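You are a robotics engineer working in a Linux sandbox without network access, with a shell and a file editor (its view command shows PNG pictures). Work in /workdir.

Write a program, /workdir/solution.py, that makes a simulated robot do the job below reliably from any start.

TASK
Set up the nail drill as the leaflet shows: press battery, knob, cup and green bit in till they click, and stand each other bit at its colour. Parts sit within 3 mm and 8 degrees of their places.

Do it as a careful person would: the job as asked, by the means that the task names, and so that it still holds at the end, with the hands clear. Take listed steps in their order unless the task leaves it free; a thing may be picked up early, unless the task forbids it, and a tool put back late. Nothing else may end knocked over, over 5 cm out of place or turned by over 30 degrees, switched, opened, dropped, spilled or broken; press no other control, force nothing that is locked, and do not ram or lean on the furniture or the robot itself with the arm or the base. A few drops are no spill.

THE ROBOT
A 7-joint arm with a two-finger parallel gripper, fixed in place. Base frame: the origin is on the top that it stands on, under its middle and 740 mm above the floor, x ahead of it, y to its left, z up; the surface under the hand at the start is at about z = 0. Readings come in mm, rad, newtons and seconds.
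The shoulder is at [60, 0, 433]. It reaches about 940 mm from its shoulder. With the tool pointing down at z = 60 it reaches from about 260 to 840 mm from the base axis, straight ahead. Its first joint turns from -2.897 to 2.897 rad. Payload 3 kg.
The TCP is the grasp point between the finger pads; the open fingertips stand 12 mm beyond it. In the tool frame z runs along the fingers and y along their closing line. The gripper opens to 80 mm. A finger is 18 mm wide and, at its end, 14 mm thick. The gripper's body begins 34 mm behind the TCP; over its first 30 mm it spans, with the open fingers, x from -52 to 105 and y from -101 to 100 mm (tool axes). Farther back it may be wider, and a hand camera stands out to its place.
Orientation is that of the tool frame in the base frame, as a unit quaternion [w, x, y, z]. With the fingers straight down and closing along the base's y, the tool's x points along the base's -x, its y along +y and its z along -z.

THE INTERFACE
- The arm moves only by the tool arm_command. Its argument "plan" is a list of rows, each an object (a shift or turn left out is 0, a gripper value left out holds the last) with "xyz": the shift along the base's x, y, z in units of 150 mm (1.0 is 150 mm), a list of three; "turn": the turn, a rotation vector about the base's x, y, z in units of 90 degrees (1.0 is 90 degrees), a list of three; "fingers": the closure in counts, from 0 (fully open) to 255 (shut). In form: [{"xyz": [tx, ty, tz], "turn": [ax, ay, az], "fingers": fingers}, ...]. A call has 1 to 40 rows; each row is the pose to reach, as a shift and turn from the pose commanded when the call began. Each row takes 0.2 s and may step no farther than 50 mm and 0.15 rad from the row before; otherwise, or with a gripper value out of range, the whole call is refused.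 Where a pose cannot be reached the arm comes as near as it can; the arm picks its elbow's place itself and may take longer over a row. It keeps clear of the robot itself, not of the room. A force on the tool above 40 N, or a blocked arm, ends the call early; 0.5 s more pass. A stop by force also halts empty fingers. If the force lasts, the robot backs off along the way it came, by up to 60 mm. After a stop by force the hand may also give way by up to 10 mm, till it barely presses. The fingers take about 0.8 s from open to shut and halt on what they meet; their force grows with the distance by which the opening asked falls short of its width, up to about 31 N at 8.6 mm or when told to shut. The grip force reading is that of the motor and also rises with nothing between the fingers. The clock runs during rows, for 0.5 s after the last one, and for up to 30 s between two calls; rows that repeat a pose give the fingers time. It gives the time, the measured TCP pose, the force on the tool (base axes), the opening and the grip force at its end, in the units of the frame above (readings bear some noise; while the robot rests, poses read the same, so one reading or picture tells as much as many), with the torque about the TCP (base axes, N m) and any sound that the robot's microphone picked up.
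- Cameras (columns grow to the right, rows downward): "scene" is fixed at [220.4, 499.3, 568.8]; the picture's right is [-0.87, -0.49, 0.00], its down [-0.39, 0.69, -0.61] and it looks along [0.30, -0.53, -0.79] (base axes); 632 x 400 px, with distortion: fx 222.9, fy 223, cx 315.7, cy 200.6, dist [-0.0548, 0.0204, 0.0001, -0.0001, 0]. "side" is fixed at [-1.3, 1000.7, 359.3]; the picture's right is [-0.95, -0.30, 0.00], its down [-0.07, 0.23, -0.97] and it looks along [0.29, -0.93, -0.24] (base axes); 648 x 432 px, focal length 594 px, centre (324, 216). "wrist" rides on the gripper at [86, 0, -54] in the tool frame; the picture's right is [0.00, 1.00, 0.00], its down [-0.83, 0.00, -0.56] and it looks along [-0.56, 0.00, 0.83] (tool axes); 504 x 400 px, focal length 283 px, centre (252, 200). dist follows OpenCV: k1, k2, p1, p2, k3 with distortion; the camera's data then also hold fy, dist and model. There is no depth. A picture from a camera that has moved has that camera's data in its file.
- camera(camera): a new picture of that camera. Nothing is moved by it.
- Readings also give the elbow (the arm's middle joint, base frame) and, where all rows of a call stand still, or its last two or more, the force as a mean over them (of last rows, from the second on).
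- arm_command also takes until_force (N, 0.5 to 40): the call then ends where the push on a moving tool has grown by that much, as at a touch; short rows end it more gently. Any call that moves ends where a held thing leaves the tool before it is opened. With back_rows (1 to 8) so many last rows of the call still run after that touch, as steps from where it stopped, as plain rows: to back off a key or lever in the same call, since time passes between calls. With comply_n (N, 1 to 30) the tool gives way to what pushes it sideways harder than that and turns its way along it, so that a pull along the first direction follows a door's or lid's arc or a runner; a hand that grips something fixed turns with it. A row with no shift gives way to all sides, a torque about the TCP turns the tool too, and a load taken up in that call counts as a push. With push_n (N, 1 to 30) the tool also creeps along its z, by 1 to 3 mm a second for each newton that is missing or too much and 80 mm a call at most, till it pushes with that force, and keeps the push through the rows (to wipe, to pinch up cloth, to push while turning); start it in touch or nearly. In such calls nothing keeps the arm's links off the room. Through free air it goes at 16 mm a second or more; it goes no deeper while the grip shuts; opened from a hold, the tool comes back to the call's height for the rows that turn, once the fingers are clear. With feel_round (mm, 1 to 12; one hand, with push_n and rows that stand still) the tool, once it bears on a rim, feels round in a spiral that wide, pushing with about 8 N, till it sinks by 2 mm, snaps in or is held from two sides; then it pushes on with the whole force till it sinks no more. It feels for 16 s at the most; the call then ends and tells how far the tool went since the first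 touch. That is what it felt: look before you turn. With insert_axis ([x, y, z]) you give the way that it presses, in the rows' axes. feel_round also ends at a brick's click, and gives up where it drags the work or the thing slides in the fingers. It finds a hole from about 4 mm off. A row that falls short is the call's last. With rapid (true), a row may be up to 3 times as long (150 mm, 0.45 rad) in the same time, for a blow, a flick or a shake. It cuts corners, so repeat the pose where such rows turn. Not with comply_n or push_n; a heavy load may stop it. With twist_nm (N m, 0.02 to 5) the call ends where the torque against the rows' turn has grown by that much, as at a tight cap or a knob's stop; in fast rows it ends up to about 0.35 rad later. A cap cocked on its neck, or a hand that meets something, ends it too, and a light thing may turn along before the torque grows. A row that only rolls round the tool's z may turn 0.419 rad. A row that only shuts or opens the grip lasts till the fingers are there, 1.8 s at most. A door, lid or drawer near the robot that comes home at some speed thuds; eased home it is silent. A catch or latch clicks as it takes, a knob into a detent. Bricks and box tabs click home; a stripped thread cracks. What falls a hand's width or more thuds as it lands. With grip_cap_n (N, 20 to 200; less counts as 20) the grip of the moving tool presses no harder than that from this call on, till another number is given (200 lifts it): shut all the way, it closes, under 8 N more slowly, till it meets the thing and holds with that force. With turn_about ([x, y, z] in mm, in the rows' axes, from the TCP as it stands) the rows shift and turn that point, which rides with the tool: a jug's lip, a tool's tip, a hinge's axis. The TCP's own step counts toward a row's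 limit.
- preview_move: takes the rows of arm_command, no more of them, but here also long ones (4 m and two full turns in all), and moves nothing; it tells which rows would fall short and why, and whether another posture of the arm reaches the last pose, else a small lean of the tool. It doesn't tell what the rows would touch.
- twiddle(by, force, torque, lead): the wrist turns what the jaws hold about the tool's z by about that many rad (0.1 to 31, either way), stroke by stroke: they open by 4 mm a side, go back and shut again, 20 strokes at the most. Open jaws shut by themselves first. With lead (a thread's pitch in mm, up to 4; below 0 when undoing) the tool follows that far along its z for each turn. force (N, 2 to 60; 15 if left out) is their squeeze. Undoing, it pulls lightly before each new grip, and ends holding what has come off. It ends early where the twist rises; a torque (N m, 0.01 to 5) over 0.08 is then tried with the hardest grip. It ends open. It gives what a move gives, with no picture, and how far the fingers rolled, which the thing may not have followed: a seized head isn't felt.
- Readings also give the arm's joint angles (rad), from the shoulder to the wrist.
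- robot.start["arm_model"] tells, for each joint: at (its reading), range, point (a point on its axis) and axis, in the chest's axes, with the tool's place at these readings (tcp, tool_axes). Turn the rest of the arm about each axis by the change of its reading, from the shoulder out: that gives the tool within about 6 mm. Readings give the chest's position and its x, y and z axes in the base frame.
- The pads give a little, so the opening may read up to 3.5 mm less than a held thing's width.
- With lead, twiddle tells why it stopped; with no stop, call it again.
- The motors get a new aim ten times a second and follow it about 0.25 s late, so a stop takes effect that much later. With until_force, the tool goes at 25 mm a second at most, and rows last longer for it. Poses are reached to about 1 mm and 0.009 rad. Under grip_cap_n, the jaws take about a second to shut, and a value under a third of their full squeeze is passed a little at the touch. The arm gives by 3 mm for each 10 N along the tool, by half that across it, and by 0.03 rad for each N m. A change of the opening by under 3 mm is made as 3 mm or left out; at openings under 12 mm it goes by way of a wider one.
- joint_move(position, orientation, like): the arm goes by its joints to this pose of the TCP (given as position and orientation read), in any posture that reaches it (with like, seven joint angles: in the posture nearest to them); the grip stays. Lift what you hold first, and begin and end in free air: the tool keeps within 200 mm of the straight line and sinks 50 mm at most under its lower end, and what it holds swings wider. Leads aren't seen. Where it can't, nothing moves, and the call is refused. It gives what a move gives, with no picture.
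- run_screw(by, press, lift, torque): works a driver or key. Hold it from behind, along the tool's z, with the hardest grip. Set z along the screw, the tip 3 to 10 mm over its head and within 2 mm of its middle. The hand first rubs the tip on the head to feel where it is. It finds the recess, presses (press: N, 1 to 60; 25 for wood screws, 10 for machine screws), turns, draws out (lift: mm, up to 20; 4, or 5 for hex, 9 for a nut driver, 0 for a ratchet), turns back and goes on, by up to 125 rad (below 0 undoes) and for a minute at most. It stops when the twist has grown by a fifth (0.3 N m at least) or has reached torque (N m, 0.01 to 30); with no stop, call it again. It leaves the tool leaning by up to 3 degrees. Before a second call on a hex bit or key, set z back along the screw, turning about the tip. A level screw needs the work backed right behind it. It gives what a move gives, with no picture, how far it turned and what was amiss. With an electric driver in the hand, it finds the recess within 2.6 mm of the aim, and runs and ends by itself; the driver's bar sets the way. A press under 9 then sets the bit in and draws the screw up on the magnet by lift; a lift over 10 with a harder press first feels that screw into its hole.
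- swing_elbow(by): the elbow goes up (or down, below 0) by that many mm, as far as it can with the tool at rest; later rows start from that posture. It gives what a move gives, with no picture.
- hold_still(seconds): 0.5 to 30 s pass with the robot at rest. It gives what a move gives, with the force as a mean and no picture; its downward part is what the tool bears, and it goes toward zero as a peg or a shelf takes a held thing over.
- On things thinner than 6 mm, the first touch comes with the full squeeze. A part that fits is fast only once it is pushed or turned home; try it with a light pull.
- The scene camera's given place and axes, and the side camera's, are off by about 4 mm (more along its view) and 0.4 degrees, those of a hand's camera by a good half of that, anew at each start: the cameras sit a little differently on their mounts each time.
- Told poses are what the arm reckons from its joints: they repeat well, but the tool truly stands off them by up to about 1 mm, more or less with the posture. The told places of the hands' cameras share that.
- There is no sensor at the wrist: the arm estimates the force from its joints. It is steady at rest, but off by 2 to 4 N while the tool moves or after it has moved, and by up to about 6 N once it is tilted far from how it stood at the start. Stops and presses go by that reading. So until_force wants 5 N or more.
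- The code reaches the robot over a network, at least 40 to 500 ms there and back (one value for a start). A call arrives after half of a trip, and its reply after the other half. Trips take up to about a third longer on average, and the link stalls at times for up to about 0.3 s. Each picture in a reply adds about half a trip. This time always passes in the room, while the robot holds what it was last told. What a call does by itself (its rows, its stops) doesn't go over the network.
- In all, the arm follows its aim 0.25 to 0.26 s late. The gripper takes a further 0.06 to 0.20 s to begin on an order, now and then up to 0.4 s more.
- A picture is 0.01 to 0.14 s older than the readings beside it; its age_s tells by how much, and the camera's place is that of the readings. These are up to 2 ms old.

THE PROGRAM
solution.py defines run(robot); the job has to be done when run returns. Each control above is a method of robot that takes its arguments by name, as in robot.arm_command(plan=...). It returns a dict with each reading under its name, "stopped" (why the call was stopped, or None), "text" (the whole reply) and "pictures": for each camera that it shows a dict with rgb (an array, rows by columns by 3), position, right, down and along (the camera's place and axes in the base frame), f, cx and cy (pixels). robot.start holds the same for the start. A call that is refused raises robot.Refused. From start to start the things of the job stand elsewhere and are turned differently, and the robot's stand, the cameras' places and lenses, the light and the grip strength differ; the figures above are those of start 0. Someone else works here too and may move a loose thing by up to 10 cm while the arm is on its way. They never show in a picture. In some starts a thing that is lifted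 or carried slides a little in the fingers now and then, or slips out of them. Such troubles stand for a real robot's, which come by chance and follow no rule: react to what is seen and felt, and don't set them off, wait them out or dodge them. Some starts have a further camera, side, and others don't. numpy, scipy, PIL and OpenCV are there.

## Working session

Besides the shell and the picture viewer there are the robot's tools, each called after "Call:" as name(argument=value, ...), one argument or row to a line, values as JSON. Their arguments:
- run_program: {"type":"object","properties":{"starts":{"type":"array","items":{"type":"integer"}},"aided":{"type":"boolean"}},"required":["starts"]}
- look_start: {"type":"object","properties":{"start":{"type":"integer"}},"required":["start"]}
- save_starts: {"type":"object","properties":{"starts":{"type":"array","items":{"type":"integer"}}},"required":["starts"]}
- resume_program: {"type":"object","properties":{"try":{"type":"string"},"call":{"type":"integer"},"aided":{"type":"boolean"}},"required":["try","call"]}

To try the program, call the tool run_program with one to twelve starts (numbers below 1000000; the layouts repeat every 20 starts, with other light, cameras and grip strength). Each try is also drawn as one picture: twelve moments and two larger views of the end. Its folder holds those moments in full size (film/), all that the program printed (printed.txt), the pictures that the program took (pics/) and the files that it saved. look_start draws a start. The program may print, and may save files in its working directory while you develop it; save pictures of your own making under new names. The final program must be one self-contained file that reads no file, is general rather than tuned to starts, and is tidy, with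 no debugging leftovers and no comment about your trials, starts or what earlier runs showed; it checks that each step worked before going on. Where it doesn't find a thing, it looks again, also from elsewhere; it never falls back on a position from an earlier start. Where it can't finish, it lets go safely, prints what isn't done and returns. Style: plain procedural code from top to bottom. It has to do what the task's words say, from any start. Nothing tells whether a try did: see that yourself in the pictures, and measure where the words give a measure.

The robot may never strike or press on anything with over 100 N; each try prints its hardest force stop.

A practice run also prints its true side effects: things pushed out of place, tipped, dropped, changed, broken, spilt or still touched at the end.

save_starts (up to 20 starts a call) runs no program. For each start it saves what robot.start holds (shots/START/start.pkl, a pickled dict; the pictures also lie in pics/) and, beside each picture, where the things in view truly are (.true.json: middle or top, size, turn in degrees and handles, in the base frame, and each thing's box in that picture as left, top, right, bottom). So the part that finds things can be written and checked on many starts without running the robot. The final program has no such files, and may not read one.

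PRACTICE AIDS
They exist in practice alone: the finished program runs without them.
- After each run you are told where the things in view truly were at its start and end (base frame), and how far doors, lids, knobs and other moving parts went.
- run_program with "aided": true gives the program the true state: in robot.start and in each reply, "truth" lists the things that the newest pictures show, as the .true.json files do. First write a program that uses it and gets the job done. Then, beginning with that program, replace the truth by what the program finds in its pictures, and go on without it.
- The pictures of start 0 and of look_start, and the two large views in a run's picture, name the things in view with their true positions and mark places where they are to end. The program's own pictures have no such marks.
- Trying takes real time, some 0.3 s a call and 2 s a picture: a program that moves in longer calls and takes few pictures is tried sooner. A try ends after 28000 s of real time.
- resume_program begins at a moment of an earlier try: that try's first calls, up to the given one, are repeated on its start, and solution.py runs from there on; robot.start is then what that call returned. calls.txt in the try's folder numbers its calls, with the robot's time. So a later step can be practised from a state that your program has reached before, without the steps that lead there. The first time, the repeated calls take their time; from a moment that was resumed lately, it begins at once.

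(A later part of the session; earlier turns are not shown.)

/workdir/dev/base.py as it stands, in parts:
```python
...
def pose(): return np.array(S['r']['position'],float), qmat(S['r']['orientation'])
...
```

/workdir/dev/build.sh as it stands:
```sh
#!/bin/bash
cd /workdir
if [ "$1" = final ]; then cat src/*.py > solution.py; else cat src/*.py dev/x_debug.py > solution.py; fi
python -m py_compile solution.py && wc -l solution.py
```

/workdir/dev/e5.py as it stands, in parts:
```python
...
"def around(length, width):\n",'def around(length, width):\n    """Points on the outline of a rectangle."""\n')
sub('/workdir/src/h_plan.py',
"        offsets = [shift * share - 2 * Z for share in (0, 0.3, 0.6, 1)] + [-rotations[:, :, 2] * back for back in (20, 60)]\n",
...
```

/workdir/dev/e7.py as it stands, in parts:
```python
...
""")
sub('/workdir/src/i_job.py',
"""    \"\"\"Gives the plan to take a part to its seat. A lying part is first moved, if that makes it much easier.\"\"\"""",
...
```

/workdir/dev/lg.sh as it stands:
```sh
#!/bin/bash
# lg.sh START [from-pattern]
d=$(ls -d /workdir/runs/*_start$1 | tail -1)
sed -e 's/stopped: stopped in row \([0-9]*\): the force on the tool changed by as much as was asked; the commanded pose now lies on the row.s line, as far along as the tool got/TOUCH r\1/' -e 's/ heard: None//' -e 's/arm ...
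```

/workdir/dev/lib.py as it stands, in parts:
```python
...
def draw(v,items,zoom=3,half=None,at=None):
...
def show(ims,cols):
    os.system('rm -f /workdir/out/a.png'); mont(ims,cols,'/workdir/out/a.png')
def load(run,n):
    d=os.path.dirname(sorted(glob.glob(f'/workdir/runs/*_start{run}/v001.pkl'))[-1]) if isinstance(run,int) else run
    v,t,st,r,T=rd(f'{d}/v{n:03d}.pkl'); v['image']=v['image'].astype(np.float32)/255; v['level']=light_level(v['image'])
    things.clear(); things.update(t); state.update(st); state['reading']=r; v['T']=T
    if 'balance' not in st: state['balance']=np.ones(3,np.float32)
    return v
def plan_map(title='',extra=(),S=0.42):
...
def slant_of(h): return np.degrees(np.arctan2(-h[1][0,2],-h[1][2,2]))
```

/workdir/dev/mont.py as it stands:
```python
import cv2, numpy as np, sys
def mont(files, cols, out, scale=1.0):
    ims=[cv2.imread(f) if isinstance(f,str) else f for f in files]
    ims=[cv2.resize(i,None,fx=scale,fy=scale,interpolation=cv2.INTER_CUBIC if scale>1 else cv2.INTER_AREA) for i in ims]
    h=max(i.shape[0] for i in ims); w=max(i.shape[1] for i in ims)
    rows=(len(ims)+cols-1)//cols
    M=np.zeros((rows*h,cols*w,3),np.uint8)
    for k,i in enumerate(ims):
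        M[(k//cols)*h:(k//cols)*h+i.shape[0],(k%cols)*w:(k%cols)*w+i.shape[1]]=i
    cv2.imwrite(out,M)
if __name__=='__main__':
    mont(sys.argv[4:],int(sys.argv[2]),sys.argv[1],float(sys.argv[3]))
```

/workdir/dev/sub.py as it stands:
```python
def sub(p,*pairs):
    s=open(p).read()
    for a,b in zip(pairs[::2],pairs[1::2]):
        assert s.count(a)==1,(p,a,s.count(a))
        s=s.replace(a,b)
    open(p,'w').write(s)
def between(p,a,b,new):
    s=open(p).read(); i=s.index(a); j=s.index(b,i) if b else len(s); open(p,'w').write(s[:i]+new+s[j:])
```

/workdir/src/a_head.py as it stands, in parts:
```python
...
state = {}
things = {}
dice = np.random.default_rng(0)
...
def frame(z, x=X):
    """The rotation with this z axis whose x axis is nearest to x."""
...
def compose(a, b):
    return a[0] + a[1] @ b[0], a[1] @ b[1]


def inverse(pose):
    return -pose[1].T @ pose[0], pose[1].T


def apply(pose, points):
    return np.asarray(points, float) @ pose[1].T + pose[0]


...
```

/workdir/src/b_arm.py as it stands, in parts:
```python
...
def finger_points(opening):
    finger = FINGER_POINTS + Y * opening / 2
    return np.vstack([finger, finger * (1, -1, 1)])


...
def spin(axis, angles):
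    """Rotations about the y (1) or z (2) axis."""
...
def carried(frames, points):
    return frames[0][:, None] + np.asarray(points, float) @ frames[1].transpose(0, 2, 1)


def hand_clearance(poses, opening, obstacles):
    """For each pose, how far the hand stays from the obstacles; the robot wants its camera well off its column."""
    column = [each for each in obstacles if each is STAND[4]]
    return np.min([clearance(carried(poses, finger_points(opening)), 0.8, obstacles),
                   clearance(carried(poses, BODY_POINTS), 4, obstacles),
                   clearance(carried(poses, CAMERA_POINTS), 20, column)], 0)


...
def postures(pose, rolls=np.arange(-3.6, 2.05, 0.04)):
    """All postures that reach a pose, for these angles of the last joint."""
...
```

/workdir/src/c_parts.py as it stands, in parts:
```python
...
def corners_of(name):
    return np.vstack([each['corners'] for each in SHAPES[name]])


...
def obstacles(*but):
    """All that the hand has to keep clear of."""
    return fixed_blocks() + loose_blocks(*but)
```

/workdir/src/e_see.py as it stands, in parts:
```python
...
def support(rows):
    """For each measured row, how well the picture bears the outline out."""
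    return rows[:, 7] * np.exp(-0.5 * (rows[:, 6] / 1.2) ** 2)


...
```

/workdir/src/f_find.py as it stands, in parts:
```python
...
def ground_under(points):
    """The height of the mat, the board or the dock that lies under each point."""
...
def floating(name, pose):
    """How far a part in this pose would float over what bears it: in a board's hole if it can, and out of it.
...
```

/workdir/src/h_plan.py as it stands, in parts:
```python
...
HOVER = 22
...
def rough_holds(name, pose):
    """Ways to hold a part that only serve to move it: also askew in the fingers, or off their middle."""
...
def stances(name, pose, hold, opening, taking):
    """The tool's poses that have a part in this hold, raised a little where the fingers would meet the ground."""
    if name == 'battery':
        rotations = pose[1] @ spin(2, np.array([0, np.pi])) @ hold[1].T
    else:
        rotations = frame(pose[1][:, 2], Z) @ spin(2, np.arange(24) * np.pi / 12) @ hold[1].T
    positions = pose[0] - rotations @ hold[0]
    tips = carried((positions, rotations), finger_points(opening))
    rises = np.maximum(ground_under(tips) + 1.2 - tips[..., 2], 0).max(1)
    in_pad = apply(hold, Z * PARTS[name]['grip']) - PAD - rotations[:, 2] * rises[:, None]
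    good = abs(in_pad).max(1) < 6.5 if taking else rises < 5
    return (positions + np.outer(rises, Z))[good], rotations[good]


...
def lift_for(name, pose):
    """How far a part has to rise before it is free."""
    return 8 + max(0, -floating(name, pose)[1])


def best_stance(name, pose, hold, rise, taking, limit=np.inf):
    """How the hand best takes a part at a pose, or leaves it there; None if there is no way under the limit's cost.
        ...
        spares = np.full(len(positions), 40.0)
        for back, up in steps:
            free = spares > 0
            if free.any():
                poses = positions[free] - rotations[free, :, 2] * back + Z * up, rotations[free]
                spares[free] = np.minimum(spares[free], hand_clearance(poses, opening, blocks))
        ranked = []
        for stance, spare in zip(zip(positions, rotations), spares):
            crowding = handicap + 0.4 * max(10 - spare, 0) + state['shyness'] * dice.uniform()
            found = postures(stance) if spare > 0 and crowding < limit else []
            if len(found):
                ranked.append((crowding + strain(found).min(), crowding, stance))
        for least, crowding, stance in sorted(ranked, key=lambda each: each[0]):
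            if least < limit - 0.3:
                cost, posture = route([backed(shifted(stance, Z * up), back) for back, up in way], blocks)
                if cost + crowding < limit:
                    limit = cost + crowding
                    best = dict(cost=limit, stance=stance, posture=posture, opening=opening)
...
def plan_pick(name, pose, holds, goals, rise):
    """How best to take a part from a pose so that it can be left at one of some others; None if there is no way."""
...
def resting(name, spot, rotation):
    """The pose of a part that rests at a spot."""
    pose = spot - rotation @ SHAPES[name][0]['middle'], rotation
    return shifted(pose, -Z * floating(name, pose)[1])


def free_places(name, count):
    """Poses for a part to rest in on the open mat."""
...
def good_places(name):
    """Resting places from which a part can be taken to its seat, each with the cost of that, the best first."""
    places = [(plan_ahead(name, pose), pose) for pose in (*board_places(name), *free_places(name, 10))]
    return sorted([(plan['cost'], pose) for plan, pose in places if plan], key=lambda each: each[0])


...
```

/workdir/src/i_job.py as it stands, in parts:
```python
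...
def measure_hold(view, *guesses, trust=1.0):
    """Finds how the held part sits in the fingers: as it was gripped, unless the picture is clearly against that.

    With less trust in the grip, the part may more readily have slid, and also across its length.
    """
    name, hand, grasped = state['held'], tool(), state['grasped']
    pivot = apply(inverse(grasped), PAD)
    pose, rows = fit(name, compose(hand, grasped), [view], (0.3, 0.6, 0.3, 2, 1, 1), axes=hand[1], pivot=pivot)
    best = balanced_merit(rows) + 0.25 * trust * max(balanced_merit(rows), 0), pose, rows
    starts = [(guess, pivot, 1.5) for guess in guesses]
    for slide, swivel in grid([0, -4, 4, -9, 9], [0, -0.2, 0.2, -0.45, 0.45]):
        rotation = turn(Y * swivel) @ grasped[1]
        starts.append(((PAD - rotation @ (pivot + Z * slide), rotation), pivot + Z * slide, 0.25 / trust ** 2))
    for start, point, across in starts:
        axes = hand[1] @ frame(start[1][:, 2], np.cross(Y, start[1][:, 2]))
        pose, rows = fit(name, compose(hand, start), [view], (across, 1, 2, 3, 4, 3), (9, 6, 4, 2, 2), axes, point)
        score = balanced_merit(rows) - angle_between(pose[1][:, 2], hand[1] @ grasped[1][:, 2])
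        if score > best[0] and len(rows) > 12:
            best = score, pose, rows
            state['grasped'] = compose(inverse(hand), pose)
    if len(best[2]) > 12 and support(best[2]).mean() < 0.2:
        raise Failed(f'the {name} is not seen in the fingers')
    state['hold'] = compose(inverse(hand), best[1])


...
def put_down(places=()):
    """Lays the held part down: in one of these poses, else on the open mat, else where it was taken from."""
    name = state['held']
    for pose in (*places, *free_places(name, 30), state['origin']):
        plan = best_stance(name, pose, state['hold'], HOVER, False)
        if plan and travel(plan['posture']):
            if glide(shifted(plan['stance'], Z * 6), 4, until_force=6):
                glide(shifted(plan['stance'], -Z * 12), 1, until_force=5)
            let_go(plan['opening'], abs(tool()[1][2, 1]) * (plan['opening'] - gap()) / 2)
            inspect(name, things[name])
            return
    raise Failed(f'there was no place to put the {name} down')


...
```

View /workdir/out/a.png

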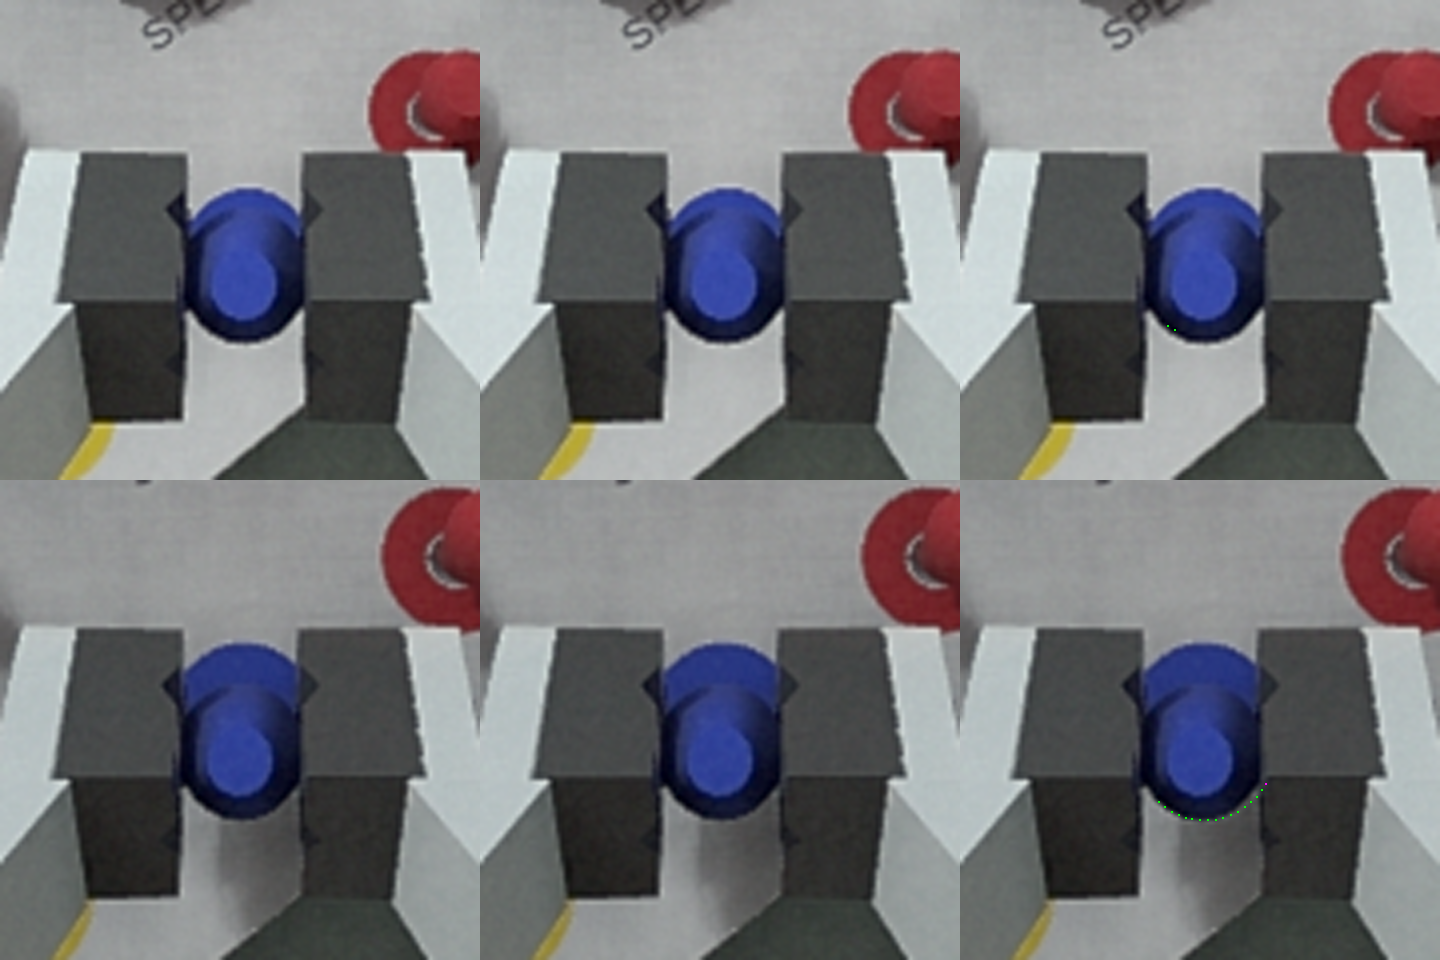

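```bash
cd /workdir; for d in $(ls -d runs/*_start*[13579]0 | tail -12); do s=${d##*start}; if [ $((s%20)) = 10 ] && [ -f $d/log.txt ]; then echo "== $d"; grep "blue" $d/log.txt | grep "inspect\|plan_pick.*cost\|drag\|pick blue\|RAISED" | sed 's/  */ /g' | cut -c1-210 | head -8; fi; done
cat > dev/t61.py <<'EOF'
import pickle,numpy as np,itertools
O=pickle.load(open('/workdir/out/holdsE.pkl','rb'))
def run(few,sure,mu):
    errs=[];cs=[]
    for o in O:
        E=o['E']; m=4*E[:,6]
        s=m-E[:,2]-mu*abs(E[:,3]); s[E[:,4]<=12]=-99
        trust=0.4 if o['misses'] else 1
        s[0]=m[0]+trust*(.25*max(m[0],0))
        b=s.argmax()
        if E[0,4]<=few or E[0,6]/max(E[0,7],1e-6)+.22>sure: b=0
        errs.append(E[b,0]); cs.append(E[b,1])
    errs=np.array(errs); cs=np.array(cs); return int((errs>4).sum()),int((errs>6).sum()),int((errs>9).sum()),int((cs>3.5).sum()),int((cs>5).sum()),round(errs.mean(),3),round(cs.mean(),3)
for few in (-1,12,20):
    for sure in (2,.9,.8,.7,.6):
        for mu in (0,.5): print(few,sure,mu,run(few,sure,mu))
EOF
python dev/t61.py
```

```text
== runs/018_start230
169s inspect blue v26 c72 cpu6 (True, 'err [ 0.7 0. -0.4] tilt 30:30')
194s plan_pick blue v30 c83 cpu1 False
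194s plan_pick blue v30 c83 cpu1 False
194s plan_pick blue v30 c83 cpu3 True
194s plan_pick blue v30 c83 cpu0 False
194s plan_pick blue v30 c83 cpu2 True
194s plan_pick blue v30 c83 cpu3 True
194s plan_pick blue v30 c83 cpu3 True
== runs/021_start250
165s inspect blue v26 c77 cpu4 (True, 'err [ 0.2 -0.4 -0. ] tilt 30:30')
185s plan_pick blue v30 c89 cpu0 False
185s plan_pick blue v30 c89 cpu1 False
185s plan_pick blue v30 c89 cpu3 True
185s plan_pick blue v30 c89 cpu1 False
185s plan_pick blue v30 c89 cpu2 True
185s plan_pick blue v30 c89 cpu3 True
185s plan_pick blue v30 c89 cpu3 True
== runs/032_start310
162s inspect blue v26 c81 cpu5 (True, 'err [ 0.4 -0.2 0.2] tilt 30:30')
185s plan_pick blue v30 c94 cpu1 False
185s plan_pick blue v30 c94 cpu0 False
185s plan_pick blue v30 c94 cpu3 True
185s plan_pick blue v30 c94 cpu0 False
185s plan_pick blue v30 c94 cpu2 True
185s plan_pick blue v30 c94 cpu3 True
185s plan_pick blue v30 c94 cpu2 True
== runs/035_start370
200s inspect blue v26 c85 cpu5 (True, 'err [ 0.9 0.6 -0.7] tilt 30:30')
228s plan_pick blue v30 c99 cpu0 False
228s plan_pick blue v30 c99 cpu1 False
228s plan_pick blue v30 c99 cpu3 True
228s plan_pick blue v30 c99 cpu0 False
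228s plan_pick blue v30 c99 cpu2 True
228s plan_pick blue v30 c99 cpu3 True
228s plan_pick blue v30 c99 cpu3 True
-1 2 0 (26, 18, 1, 15, 2, np.float64(0.821), np.float64(1.184))
-1 2 0.5 (29, 20, 4, 13, 1, np.float64(0.844), np.float64(1.182))
-1 0.9 0 (26, 18, 1, 15, 2, np.float64(0.821), np.float64(1.184))
-1 0.9 0.5 (29, 20, 4, 13, 1, np.float64(0.844), np.float64(1.182))
-1 0.8 0 (26, 18, 1, 15, 2, np.float64(0.821), np.float64(1.184))
-1 0.8 0.5 (29, 20, 4, 13, 1, np.float64(0.844), np.float64(1.182))
-1 0.7 0 (26, 18, 1, 15, 2, np.float64(0.822), np.float64(1.184))
-1 0.7 0.5 (29, 20, 4, 13, 1, np.float64(0.845), np.float64(1.182))
-1 0.6 0 (26, 18, 1, 15, 2, np.float64(0.822), np.float64(1.183))
-1 0.6 0.5 (29, 20, 4, 13, 1, np.float64(0.845), np.float64(1.181))
12 2 0 (26, 18, 1, 15, 2, np.float64(0.821), np.float64(1.184))
12 2 0.5 (29, 20, 4, 13, 1, np.float64(0.844), np.float64(1.182))
12 0.9 0 (26, 18, 1, 15, 2, np.float64(0.821), np.float64(1.184))
12 0.9 0.5 (29, 20, 4, 13, 1, np.float64(0.844), np.float64(1.182))
12 0.8 0 (26, 18, 1, 15, 2, np.float64(0.821), np.float64(1.184))
12 0.8 0.5 (29, 20, 4, 13, 1, np.float64(0.844), np.float64(1.182))
12 0.7 0 (26, 18, 1, 15, 2, np.float64(0.822), np.float64(1.184))
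12 0.7 0.5 (29, 20, 4, 13, 1, np.float64(0.845), np.float64(1.182))
12 0.6 0 (26, 18, 1, 15, 2, np.float64(0.822), np.float64(1.183))
12 0.6 0.5 (29, 20, 4, 13, 1, np.float64(0.845), np.float64(1.181))
20 2 0 (26, 18, 1, 15, 2, np.float64(0.821), np.float64(1.184))
20 2 0.5 (29, 20, 4, 13, 1, np.float64(0.844), np.float64(1.182))
20 0.9 0 (26, 18, 1, 15, 2, np.float64(0.821), np.float64(1.184))
20 0.9 0.5 (29, 20, 4, 13, 1, np.float64(0.844), np.float64(1.182))
20 0.8 0 (26, 18, 1, 15, 2, np.float64(0.821), np.float64(1.184))
20 0.8 0.5 (29, 20, 4, 13, 1, np.float64(0.844), np.float64(1.182))
20 0.7 0 (26, 18, 1, 15, 2, np.float64(0.822), np.float64(1.184))
20 0.7 0.5 (29, 20, 4, 13, 1, np.float64(0.845), np.float64(1.182))
20 0.6 0 (26, 18, 1, 15, 2, np.float64(0.822), np.float64(1.183))
20 0.6 0.5 (29, 20, 4, 13, 1, np.float64(0.845), np.float64(1.181))
```

```bash
cd /workdir; for d in runs/018_start230 runs/021_start250 runs/032_start310; do echo "== $d"; grep "blue" $d/log.txt | grep -v "True$\|False$" | grep "inspect\|plan_pick.*cost\|drag\|pick blue\|RAISED" | sed 's/  */ /g' | cut -c1-210 | head -8; done
cat > dev/t62.py <<'EOF'
exec(open('/workdir/dev/lib.py').read())
ims=[]
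for s,n in ((250,31),(370,31),(370,104)):
    v=load(s,n); state['shyness']=0
    print(s,{k:things[k][0] for k in ('blue','second board','first board','dock')},things['blue'][1][:,2])
    ims.append(plan_map(str(s),S=0.6))
v=load(370,26); ims.append(draw(v,[],zoom=2)[:660,:960])
show(ims,2)
EOF
python dev/t62.py
```

```text
== runs/018_start230
169s inspect blue v26 c72 cpu6 (True, 'err [ 0.7 0. -0.4] tilt 30:30')
194s plan_drag blue v30 c83 cpu1 [ 139.1 -139.8 47.6] z [-0.2 0.5 -0.8] shift [33.8 9.1 0. ]
255s inspect blue v33 c98 cpu4 (True, 'err [ 0.9 -0. -0.8] tilt 101:101')
255s drag blue v33 c98 cpu6 
255s plan_drag blue v33 c98 cpu1 [ 133.6 -147.1 40.4] z [-0.1 0.4 -0.9] shift [ -9.1 -33.8 0. ]
326s inspect blue v36 c115 cpu5 (True, 'err [ 1.1 -0.5 -0.8] tilt 99:101')
326s drag blue v36 c115 cpu11 
326s plan_drag blue v36 c115 cpu2 [ 134. -146.3 41.3] z [-0.2 0.3 -0.9] shift [ 9.1 -33.8 0. ]
== runs/021_start250
165s inspect blue v26 c77 cpu4 (True, 'err [ 0.2 -0.4 -0. ] tilt 30:30')
185s plan_pick blue v30 c89 cpu14 cost 10.7 slant -71 skew -22 at [ 143. -131.2 35.3] open 30 q [-0.4 0.5 -0.1 2.7 -0.3 0.8 -0. ] goal [ 146.2 -281.4 30.7]
235s pick blue v34 c105 cpu2 
268s inspect blue v36 c122 cpu3 (True, 'err [-0. 0. -0.4] tilt 101:101')
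268s plan_pick blue v36 c122 cpu2 cost 10.5 slant 53 skew 0 at [ 175.4 -306.1 35.5] open 26 q [-0.9 0.7 -0.1 2.2 -0.3 1.1 -0.2] goal [384.7 -56.5 21.5]
552s plan_pick blue v77 c324 cpu2 cost 10.5 slant 53 skew 0 at [ 175.4 -306.1 35.5] open 26 q [-0.9 0.7 -0.1 2.2 -0.3 1.1 -0.2] goal [384.4 -56.8 21.5]
578s pick blue v81 c341 cpu2 
== runs/032_start310
162s inspect blue v26 c81 cpu5 (True, 'err [ 0.4 -0.2 0.2] tilt 30:30')
1632s plan_drag blue v224 c953 cpu2 [ 139.2 -139.9 44. ] z [-0.1 0.7 -0.7] shift [33.8 9.1 0. ]
1696s inspect blue v227 c970 cpu5 (True, 'err [0.2 0.4 0.2] tilt 31:30')
1696s drag blue v227 c970 cpu10 
1696s plan_drag blue v227 c970 cpu3 [ 139.6 -135. 44.4] z [-0.2 0.6 -0.8] shift [33.8 9.1 0. ]
1744s inspect blue v230 c987 cpu3 (True, 'err [0.2 0. 0.5] tilt 29:30')
1744s drag blue v230 c987 cpu8 
1744s plan_drag blue v230 c987 cpu3 [ 141.3 -132.5 44.3] z [-0.4 0.6 -0.7] shift [33.8 9.1 0. ]
250 {'blue': array([ 150.44, -121.76,    0.19]), 'second board': array([509.75,  94.54,  19.75]), 'first board': array([ 119.53, -235.7 ,   19.57]), 'dock': array([366.69, -91.49,  39.48])} [-0.39 -0.32  0.87]
370 {'blue': array([ 151.18, -120.69,   -0.38]), 'second board': array([511.05,  94.02,  20.08]), 'first board': array([ 119.98, -235.17,   20.37]), 'dock': array([367.54, -91.26,  39.51])} [-0.39 -0.32  0.86]
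370 {'blue': array([ 171.11, -121.77,    0.22]), 'second board': array([511.05,  94.02,  20.08]), 'first board': array([ 119.98, -235.17,   20.37]), 'dock': array([367.  , -91.2 ,  39.74])} [-0.5  -0.1   0.86]
```

View /workdir/out/a.png

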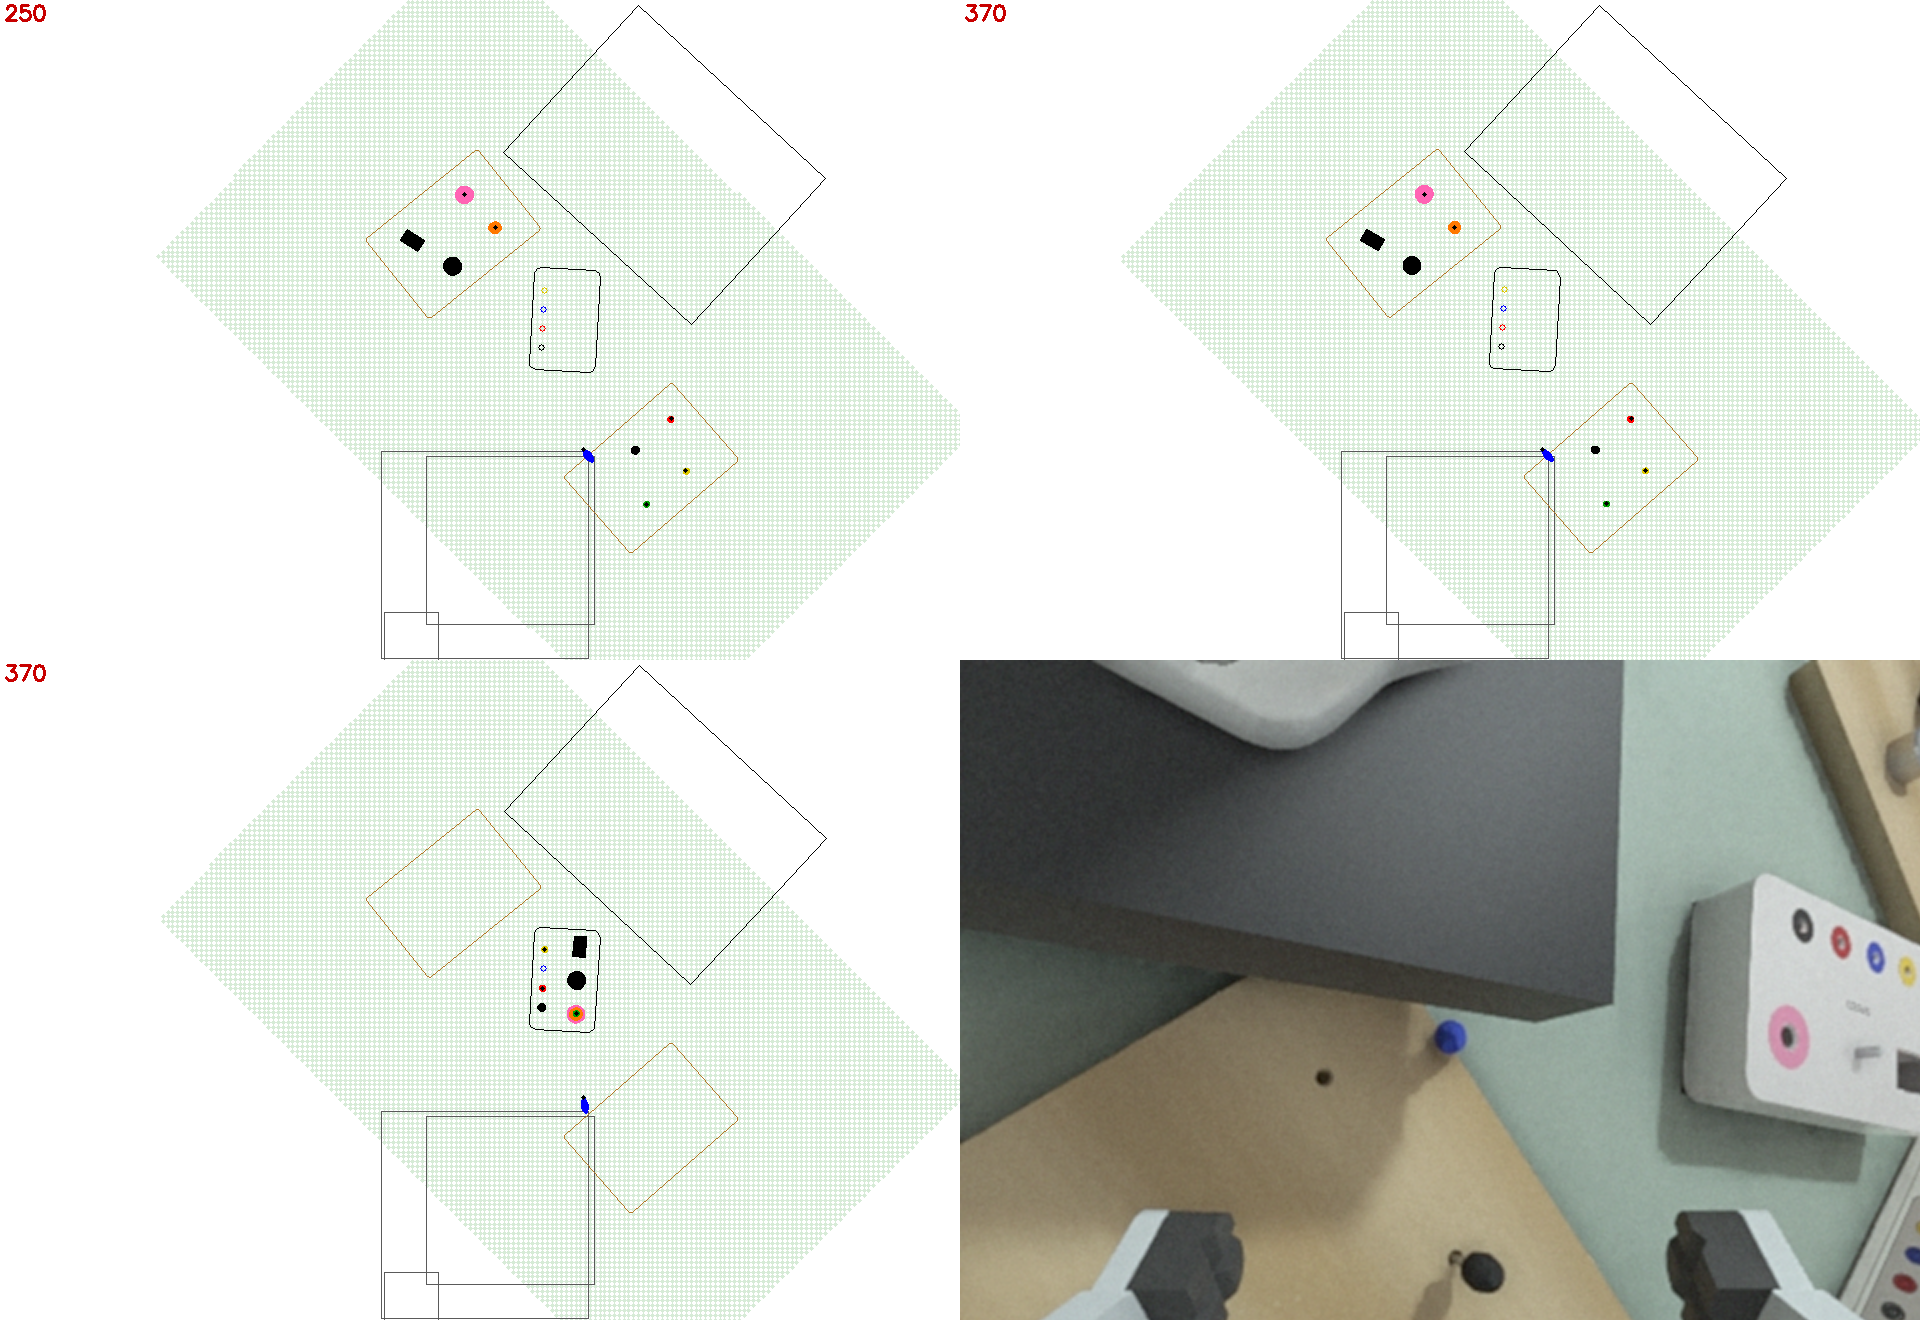

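```bash
cd /workdir; cat > dev/t63.py <<'EOF'
exec(open('/workdir/dev/lib.py').read())
s,n=int(sys.argv[1]),int(sys.argv[2])
v=load(s,n); state['shyness']=0
name='blue'; pose=things[name]
print(pose[0],lift_for(name,pose),floating(name,pose))
t=time.time()
H=[h for _ in range(3) for h in rough_holds(name,pose)]
ok=[]
blocks=obstacles(name)
for c,h in H:
    if apply(h, corners_of(name))[:, 2].min() < -29: continue
    p=best_stance(name,pose,h,lift_for(name,pose),True)
    if p:
        hh=compose(inverse(p['stance']),pose)
        ok.append((c+p['cost'],c,p,hh))
print(len(H),len(ok),time.time()-t)
places=good_places(name); better=[p for c,p in places][:5]
print([round(c,1) for c,p in places])
for tot,c,p,hh in sorted(ok,key=lambda e:e[0])[:25]:
    L=[best_stance(name,g,hh,HOVER,False) for g in better]
    print(round(tot,1),round(c,1),'slant',round(slant_of(hh)),'skew',round(np.degrees(np.arcsin(hh[1][1,2]))),'grip',apply(hh,Z*33),'z',p['stance'][1][:,2],'open',round(p['opening']),[l and round(l['cost'],1) for l in L])
EOF
python dev/t63.py 370 31 & python dev/t63.py 250 31 > /tmp/b.txt; wait; cat /tmp/b.txt
```

```text
[ 151.18 -120.69   -0.38] 9.323652323408133 [ 0.   -1.32]
1923 77 37.558648109436035
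[np.float64(9.9), np.float64(10.1), np.float64(10.7), np.float64(10.8), np.float64(11.3), np.float64(11.4), np.float64(11.8), np.float64(13.9), np.float64(16.3), np.float64(16.5), np.float64(16.5), np.float64(17.0), np.float64(17.4), np.float64(17.4)]
5.5 1.6 slant -76 skew -17 grip [-6.35 -1.64  8.95] z [-0.8   0.17 -0.57] open 28 [None, None, None, None, None]
5.7 1.7 slant -70 skew -15 grip [-5.29 -2.17 10.35] z [-0.73  0.12 -0.67] open 28 [None, None, None, None, None]
5.8 1.8 slant -76 skew -18 grip [-4.72  0.13  6.87] z [-0.79 -0.01 -0.62] open 29 [None, None, None, None, None]
5.9 1.7 slant -36 skew -25 grip [-5.02 -0.72  9.99] z [-0.29  0.58 -0.77] open 31 [None, None, None, None, None]
6.0 2.1 slant -73 skew -16 grip [-5.4  -2.08 10.21] z [-0.77  0.16 -0.62] open 28 [None, None, None, None, None]
6.2 2.4 slant -73 skew -23 grip [-3.65 -1.61  8.24] z [-0.78  0.13 -0.61] open 30 [None, None, None, None, None]
6.3 2.3 slant -39 skew -25 grip [-5.52  0.27 10.05] z [-0.32  0.61 -0.73] open 31 [None, None, None, None, None]
6.3 2.4 slant -46 skew -30 grip [-3.98 -0.17  7.8 ] z [-0.45  0.57 -0.69] open 32 [None, None, None, None, None]
6.3 2.4 slant -81 skew -16 grip [-6.24 -2.75  8.85] z [-0.85  0.15 -0.51] open 28 [None, None, None, None, None]
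6.3 2.4 slant -39 skew -30 grip [-3.98 -0.75  7.77] z [-0.35  0.62 -0.71] open 32 [None, None, None, None, None]
6.4 2.5 slant -54 skew -28 grip [-4.97 -0.59  8.28] z [-0.55  0.51 -0.66] open 32 [None, None, None, None, None]
6.4 2.1 slant -68 skew -21 grip [-3.78  0.59  7.98] z [-0.71  0.07 -0.7 ] open 30 [None, None, None, None, None]
6.4 2.5 slant -56 skew -30 grip [-3.76  0.38  7.43] z [-0.61  0.38 -0.7 ] open 32 [None, None, None, None, None]
6.5 2.6 slant -47 skew -23 grip [-6.49 -2.8   9.89] z [-0.39  0.63 -0.67] open 30 [None, None, None, None, None]
6.5 2.7 slant -46 skew -29 grip [-4.8  -0.44  8.03] z [-0.4   0.66 -0.64] open 32 [None, None, None, None, None]
6.5 2.7 slant -46 skew -28 grip [-5.03 -1.82  8.14] z [-0.41  0.64 -0.65] open 32 [None, None, None, None, None]
6.7 2.6 slant -39 skew -24 grip [-5.6  -1.37 10.22] z [-0.32  0.59 -0.75] open 31 [None, None, None, None, None]
6.8 2.8 slant -77 skew -24 grip [-2.31 -0.29  7.67] z [-0.79 -0.05 -0.62] open 31 [None, None, None, None, None]
6.8 3.0 slant -45 skew -28 grip [-5.01 -2.67  8.28] z [-0.41  0.62 -0.67] open 32 [None, None, None, None, None]
6.8 3.0 slant -50 skew -29 grip [-4.7   2.38  7.98] z [-0.49  0.57 -0.66] open 32 [None, None, None, None, None]
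6.9 3.0 slant -49 skew -30 grip [-4.05  2.27  7.7 ] z [-0.51  0.49 -0.7 ] open 32 [None, None, None, None, None]
6.9 3.0 slant -48 skew -29 grip [-4.5   1.45  8.33] z [-0.48  0.53 -0.7 ] open 32 [None, None, None, None, None]
6.9 3.1 slant -44 skew -30 grip [-3.99  2.24  7.9 ] z [-0.41  0.61 -0.67] open 32 [None, None, None, None, None]
7.0 3.1 slant -77 skew -13 grip [-5.64 -1.14 10.44] z [-0.8   0.06 -0.59] open 27 [np.float64(3.8), None, np.float64(4.0), np.float64(3.9), np.float64(3.9)]
7.0 2.6 slant -34 skew -30 grip [-3.22 -0.43  8.2 ] z [-0.34  0.5  -0.79] open 32 [None, None, None, None, None]
[ 150.44 -121.76    0.19] 8.356877940936307 [-0.36 -0.36]
1923 87 44.08489179611206
[np.float64(10.2), np.float64(10.9), np.float64(11.1), np.float64(11.4), np.float64(11.4), np.float64(12.4), np.float64(16.5), np.float64(16.5), np.float64(16.9), np.float64(17.0), np.float64(17.2), np.float64(17.3), np.float64(17.5), np.float64(17.8)]
5.4 1.5 slant -78 skew -13 grip [-6.17  0.26  7.17] z [-0.82  0.08 -0.56] open 27 [None, None, None, None, None]
5.5 1.6 slant -75 skew -16 grip [-5.11 -1.48  8.09] z [-0.8   0.17 -0.57] open 28 [None, None, None, None, None]
5.7 1.7 slant -70 skew -15 grip [-4.17 -1.98  9.34] z [-0.73  0.12 -0.67] open 28 [None, None, None, None, None]
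5.7 1.8 slant -76 skew -18 grip [-3.54  0.12  5.96] z [-0.79 -0.01 -0.62] open 29 [None, None, None, None, None]
5.8 1.7 slant -35 skew -25 grip [-4.05 -0.6   8.88] z [-0.28  0.57 -0.77] open 31 [None, None, None, None, None]
6.0 2.0 slant -39 skew -19 grip [-5.88 -3.4  10.4 ] z [-0.25  0.63 -0.73] open 29 [None, None, None, None, None]
6.0 2.1 slant -72 skew -16 grip [-4.22 -1.89  9.27] z [-0.77  0.16 -0.62] open 28 [None, None, None, None, None]
6.1 2.2 slant -81 skew -15 grip [-5.95  0.75  7.06] z [-0.85  0.14 -0.5 ] open 28 [None, None, None, None, None]
6.1 2.1 slant -38 skew -20 grip [-5.65 -3.02  9.88] z [-0.24  0.64 -0.73] open 29 [None, None, None, None, None]
6.2 2.3 slant -73 skew -22 grip [-2.47 -1.59  7.33] z [-0.78  0.13 -0.61] open 30 [None, None, None, None, None]
6.2 2.3 slant -70 skew -15 grip [-3.89 -2.02  9.63] z [-0.74  0.14 -0.65] open 28 [None, None, None, None, None]
6.2 2.2 slant -39 skew -24 grip [-4.5   0.39  9.  ] z [-0.31  0.6  -0.73] open 31 [None, None, None, None, None]
6.2 2.4 slant -46 skew -30 grip [-2.9  -0.18  6.77] z [-0.45  0.57 -0.69] open 32 [None, None, None, None, None]
6.3 2.4 slant -39 skew -29 grip [-2.93 -0.74  6.72] z [-0.35  0.62 -0.71] open 32 [None, None, None, None, None]
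6.3 2.4 slant -80 skew -16 grip [-4.94 -2.57  8.09] z [-0.85  0.15 -0.51] open 28 [None, None, None, None, None]
6.3 2.1 slant -68 skew -21 grip [-2.72  0.6   6.93] z [-0.71  0.07 -0.7 ] open 30 [None, None, None, None, None]
6.3 2.5 slant -54 skew -27 grip [-3.85 -0.54  7.31] z [-0.55  0.51 -0.66] open 32 [None, None, None, None, None]
6.4 2.4 slant -56 skew -30 grip [-2.69  0.34  6.38] z [-0.61  0.38 -0.69] open 32 [None, None, None, None, None]
6.4 2.6 slant -46 skew -23 grip [-5.37 -2.61  8.93] z [-0.38  0.63 -0.67] open 30 [None, None, None, None, None]
6.4 2.6 slant -46 skew -28 grip [-3.67 -0.41  7.12] z [-0.4   0.66 -0.64] open 32 [None, None, None, None, None]
6.5 2.6 slant -46 skew -28 grip [-3.91 -1.75  7.21] z [-0.41  0.64 -0.66] open 32 [None, None, None, None, None]
6.6 2.5 slant -39 skew -24 grip [-4.59 -1.2   9.14] z [-0.31  0.58 -0.75] open 31 [None, None, None, None, None]
6.6 2.7 slant -47 skew -20 grip [-6.26 -0.4  10.13] z [-0.41  0.58 -0.7 ] open 29 [None, None, None, None, None]
6.6 2.7 slant -70 skew -15 grip [-3.6  -2.06  9.96] z [-0.74  0.13 -0.66] open 28 [None, None, None, None, None]
6.7 2.8 slant -42 skew -19 grip [-6.25 -2.49 10.36] z [-0.28  0.66 -0.7 ] open 29 [None, None, None, None, None]
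```

```bash
cd /workdir; cat > /tmp/e2.py <<'EOF'
exec(open('/workdir/dev/sub.py').read())
sub('/workdir/src/h_plan.py',"if taking else rises < 5\n","if taking else rises < (5 if pose[1][2, 2] > 0.9 else 20)\n",
"""            crowding = handicap + 0.4 * max(10 - spare, 0) + state['shyness'] * dice.uniform()
""","""            fall = 0 if taking else (apply(stance, hold[0]) - pose[0])[2]
            crowding = handicap + 0.4 * max(10 - spare, 0) + 0.6 * max(fall - 5, 0) + state['shyness'] * dice.uniform()
""")
sub('/workdir/src/i_job.py',"    for start, point, across in starts:\n","    for start, point, across in starts if len(rows) > 12 and support(rows).mean() < 0.8 else []:\n")
EOF
python /tmp/e2.py; cat > dev/t64.py <<'EOF'
exec(open('/workdir/dev/lib.py').read())
for s,n in ((370,31),(250,31),(310,31),(379,31)):
    v=load(s,n); state['shyness']=0; name='blue'; t=time.time()
    places=good_places(name); better=[p for c,p in places][:5]
    p=plan_pick(name,things[name],rough_holds(name,things[name]),better,HOVER)
    if p:
        hh=compose(inverse(p['stance']),things[name]); l=best_stance(name,p['goal'],hh,HOVER,False)
        print(s,round(p['cost'],1),'slant',round(slant_of(hh)),'skew',round(np.degrees(np.arcsin(hh[1][1,2]))),'grip',apply(hh,Z*33),'fall',(apply(l['stance'], hh[0]) - p['goal'][0])[2],time.time()-t)
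    else: print(s,None)
v=load(363,102); name='blue'
for pose in free_places(name,6):
    l=best_stance(name,pose,state['hold'],HOVER,False); print(l and (round(l['cost'],1),(apply(l['stance'], state['hold'][0]) - pose[0])[2]))
EOF
python dev/t64.py
```

```text
370 10.6 slant -75 skew -24 grip [-2.01 -1.37  8.26] fall 5.033941943071284 38.8748254776001
250 9.6 slant -82 skew -12 grip [-4.86 -2.28  8.68] fall 4.60903098175433 41.06283235549927
310 9.2 slant -86 skew -11 grip [-5.53 -1.48  7.26] fall 4.798419804569491 39.02992486953735
379 15.3 slant -53 skew 23 grip [-0.66 -4.21 10.4 ] fall 9.682329284437529 84.26444411277771
None
None
None
None
None
None
```

```bash
cd /workdir; cat > dev/t65.py <<'EOF'
exec(open('/workdir/dev/lib.py').read())
v=load(363,102); name='blue'; state['shyness']=0; hold=state['hold']
for pose in free_places(name,6):
    rotations = frame(pose[1][:, 2], Z) @ spin(2, np.arange(24) * np.pi / 12) @ hold[1].T
    positions = pose[0] - rotations @ hold[0]
    tips = carried((positions, rotations), finger_points(26))
    rises = np.maximum(ground_under(tips) + 1.2 - tips[..., 2], 0).max(1)
    P,R=stances(name,pose,hold,26,False)
    print(pose[0],pose[1][:,2],np.sort(rises)[:5],len(P),hand_clearance((P,R),26,obstacles(name)) if len(P) else '',[len(postures((p,r))) for p,r in zip(P,R)])
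EOF
python dev/t65.py
```

```text
[ 554.28 -162.88   11.08] [-0.99  0.01 -0.17] [ 7.15 11.61 13.49 17.08 18.54] 5 [-27.84 -24.97 -23.68 -22.82 -25.9 ] [39, 0, 48, 269, 87]
[ 550.82 -135.25   11.08] [-0.54 -0.82 -0.17] [ 7.15 11.61 13.49 17.08 18.54] 5 [-27.84 -24.97 -23.68 -22.82 -25.9 ] [95, 206, 278, 56, 74]
[ 550.81 -137.45   11.08] [-0.97  0.17 -0.17] [ 7.15 11.61 13.49 17.08 18.54] 5 [-27.84 -24.97 -23.68 -22.82 -25.9 ] [0, 0, 75, 95, 60]
[ 533.02 -148.77   11.08] [-0.9   0.39 -0.17] [ 7.15 11.61 13.49 17.08 18.54] 5 [-27.84 -24.97 -23.68 -22.82 -25.9 ] [0, 63, 138, 64, 0]
[ 540.06 -143.39   11.08] [-0.87 -0.46 -0.17] [ 7.15 11.61 13.49 17.08 18.54] 5 [-27.84 -24.97 -23.68 -22.82 -25.9 ] [253, 68, 58, 92, 186]
[ 535.7  -161.76   11.08] [-0.88  0.45 -0.17] [ 7.15 11.61 13.49 17.08 18.54] 5 [-27.84 -24.97 -23.68 -22.82 -25.9 ] [0, 69, 160, 58, 0]
```

```bash
cd /workdir; cat > /tmp/e3.py <<'EOF'
exec(open('/workdir/dev/sub.py').read())
sub('/workdir/src/i_job.py','''    """Lays the held part down: in one of these poses, else on the open mat, else where it was taken from."""
    name = state['held']
    for pose in (*places, *free_places(name, 30), state['origin']):
''','''    """Lays the held part down: in one of these poses, flat on the open mat, where it was taken from, or as it hangs."""
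    name = state['held']
    flat = list(free_places(name, 30))
    hanging = [resting(name, pose[0], frame(-Z, pose[0]) @ state['hold'][1]) for pose in flat]
    for pose in (*places, *flat, state['origin'], *hanging):
''')
EOF
python /tmp/e3.py; cat > dev/t65.py <<'EOF'
exec(open('/workdir/dev/lib.py').read())
v=load(363,102); name='blue'; state['shyness']=0; hold=state['hold']
for pose in free_places(name,6):
  for sgn in (1,-1):
    p=resting(name, pose[0], frame(-Z, sgn*pose[0]) @ state['hold'][1])
    l=best_stance(name,p,state['hold'],HOVER,False); print(sgn,l and (round(l['cost'],1),(apply(l['stance'], state['hold'][0]) - p[0])[2],l['stance'][1][:,2]))
EOF
python dev/t65.py; dev/lg.sh 379 | grep blue | head -20; grep -n "def floating" -B12 -A16 src/f_find.py
```

```text
1 (np.float64(1.5), np.float64(-1.7763568394002505e-15), array([ 0.01,  0.03, -1.  ]))
-1 (np.float64(1.5), np.float64(1.7763568394002505e-15), array([-0.01, -0.03, -1.  ]))
1 (np.float64(1.5), np.float64(0.0), array([ 0.01,  0.03, -1.  ]))
-1 (np.float64(1.5), np.float64(-1.7763568394002505e-15), array([-0.01, -0.03, -1.  ]))
1 (np.float64(1.5), np.float64(-1.7763568394002505e-15), array([ 0.01,  0.03, -1.  ]))
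-1 (np.float64(1.5), np.float64(0.0), array([-0.01, -0.03, -1.  ]))
1 (np.float64(1.5), np.float64(0.0), array([ 0.01,  0.03, -1.  ]))
-1 (np.float64(1.5), np.float64(0.0), array([-0.01, -0.03, -1.  ]))
1 (np.float64(1.5), np.float64(0.0), array([ 0.01,  0.03, -1.  ]))
-1 (np.float64(1.5), np.float64(0.0), array([-0.01, -0.03, -1.  ]))
1 (np.float64(1.5), np.float64(1.7763568394002505e-15), array([ 0.01,  0.03, -1.  ]))
-1 (np.float64(1.5), np.float64(0.0), array([-0.01, -0.03, -1.  ]))
186s inspect blue v26 c95 (True, 'err [-0.8 -0.3 0.5] tilt 29:30')
212s plan_pick blue v30 c109 cost 5.3 slant -0 skew 0 at [51.8 -215.1 35.7] open 26 q [-1.4 0.4 -0.2 2.8 0.5 0.5 -0.2] goal [225.6 -215.5 21.5]
212s prepare blue v30 c109 
694s plan_pick blue v98 c452 cost 5.5 slant -0 skew 0 at [51.8 -215.1 35.7] open 26 q [-1.4 0.4 -0.2 2.8 0.5 0.5 -0.2] goal [225.3 -215.4 21.8]
694s prepare blue v98 c452 
706s refine blue v99 c458 [59.1 -198. 1. ] err [-0.8 -0. 0.7] tilt 30:30
709s refine blue v100 c460 [59.2 -198.2 0.1] err [-0.7 -0.2 -0.2] tilt 30:30
710s refine blue v101 c462 [59.1 -198.5 -0.1] err [-0.8 -0.3 -0.2] tilt 30:30
719s pick blue v102 c469 
769s push_in blue v105 c502 True left [-0.3 -0.4 -0.1] F [-0.5, 0.2, 6.9] 
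769s offset_from_seat blue v106 c503 -0.7481640020764253 err [-0.8 0.4 -0.3] tilt 0:0
775s offset_from_seat blue v107 c507 -0.12430233994412987 err [-0.8 0.4 -0.3] tilt 0:0
775s place blue v107 c507 cpu16 
159-
160-
161-def ground_under(points):
162-    """The height of the mat, the board or the dock that lies under each point."""
163-    ground = 0
164-    for name in ('dock', *BOARDS):
165-        if name in things:
166-            over = (abs(apply(inverse(things[name]), points)[..., :2]) < size_of(name)[:2] / 2).all(-1)
167-            ground = np.maximum(ground, things[name][0][2] * over)
168-    return ground
169-
170-
171:def floating(name, pose):
172-    """How far a part in this pose would float over what bears it: in a board's hole if it can, and out of it.
173-
174-    An upright part goes all the way into a hole, one that leans may stick at any depth.
175-    """
176-    corners = apply(pose, corners_of(name))
177-    ground = ground_under(corners)
178-    lowest = (corners[:, 2] - ground).argmin()
179-    height, lean = corners[lowest, 2] - ground[lowest], angle_between(pose[1][:, 2], Z)
180-    sunk = PARTS[name]['sunk'] * (lean < 50 and 0 < ground[lowest] < 30)
181-    return np.array([height + (sunk if lean < 10 else np.clip(-height, 0, sunk)), height])
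182-
183-
184-def search_part(name, views, count=9, guesses=()):
185-    """The poses of a part that the views speak for, the likeliest first, each with its merit."""
186-    def worth(found):
187-        return merit(found[1]) / (1 + (abs(floating(name, found[0])).min() / (0.03 * distance)) ** 2)
```

```bash
cd /workdir; dev/build.sh; awk 'length>120' src/*.py
```

```text
1813 solution.py
```

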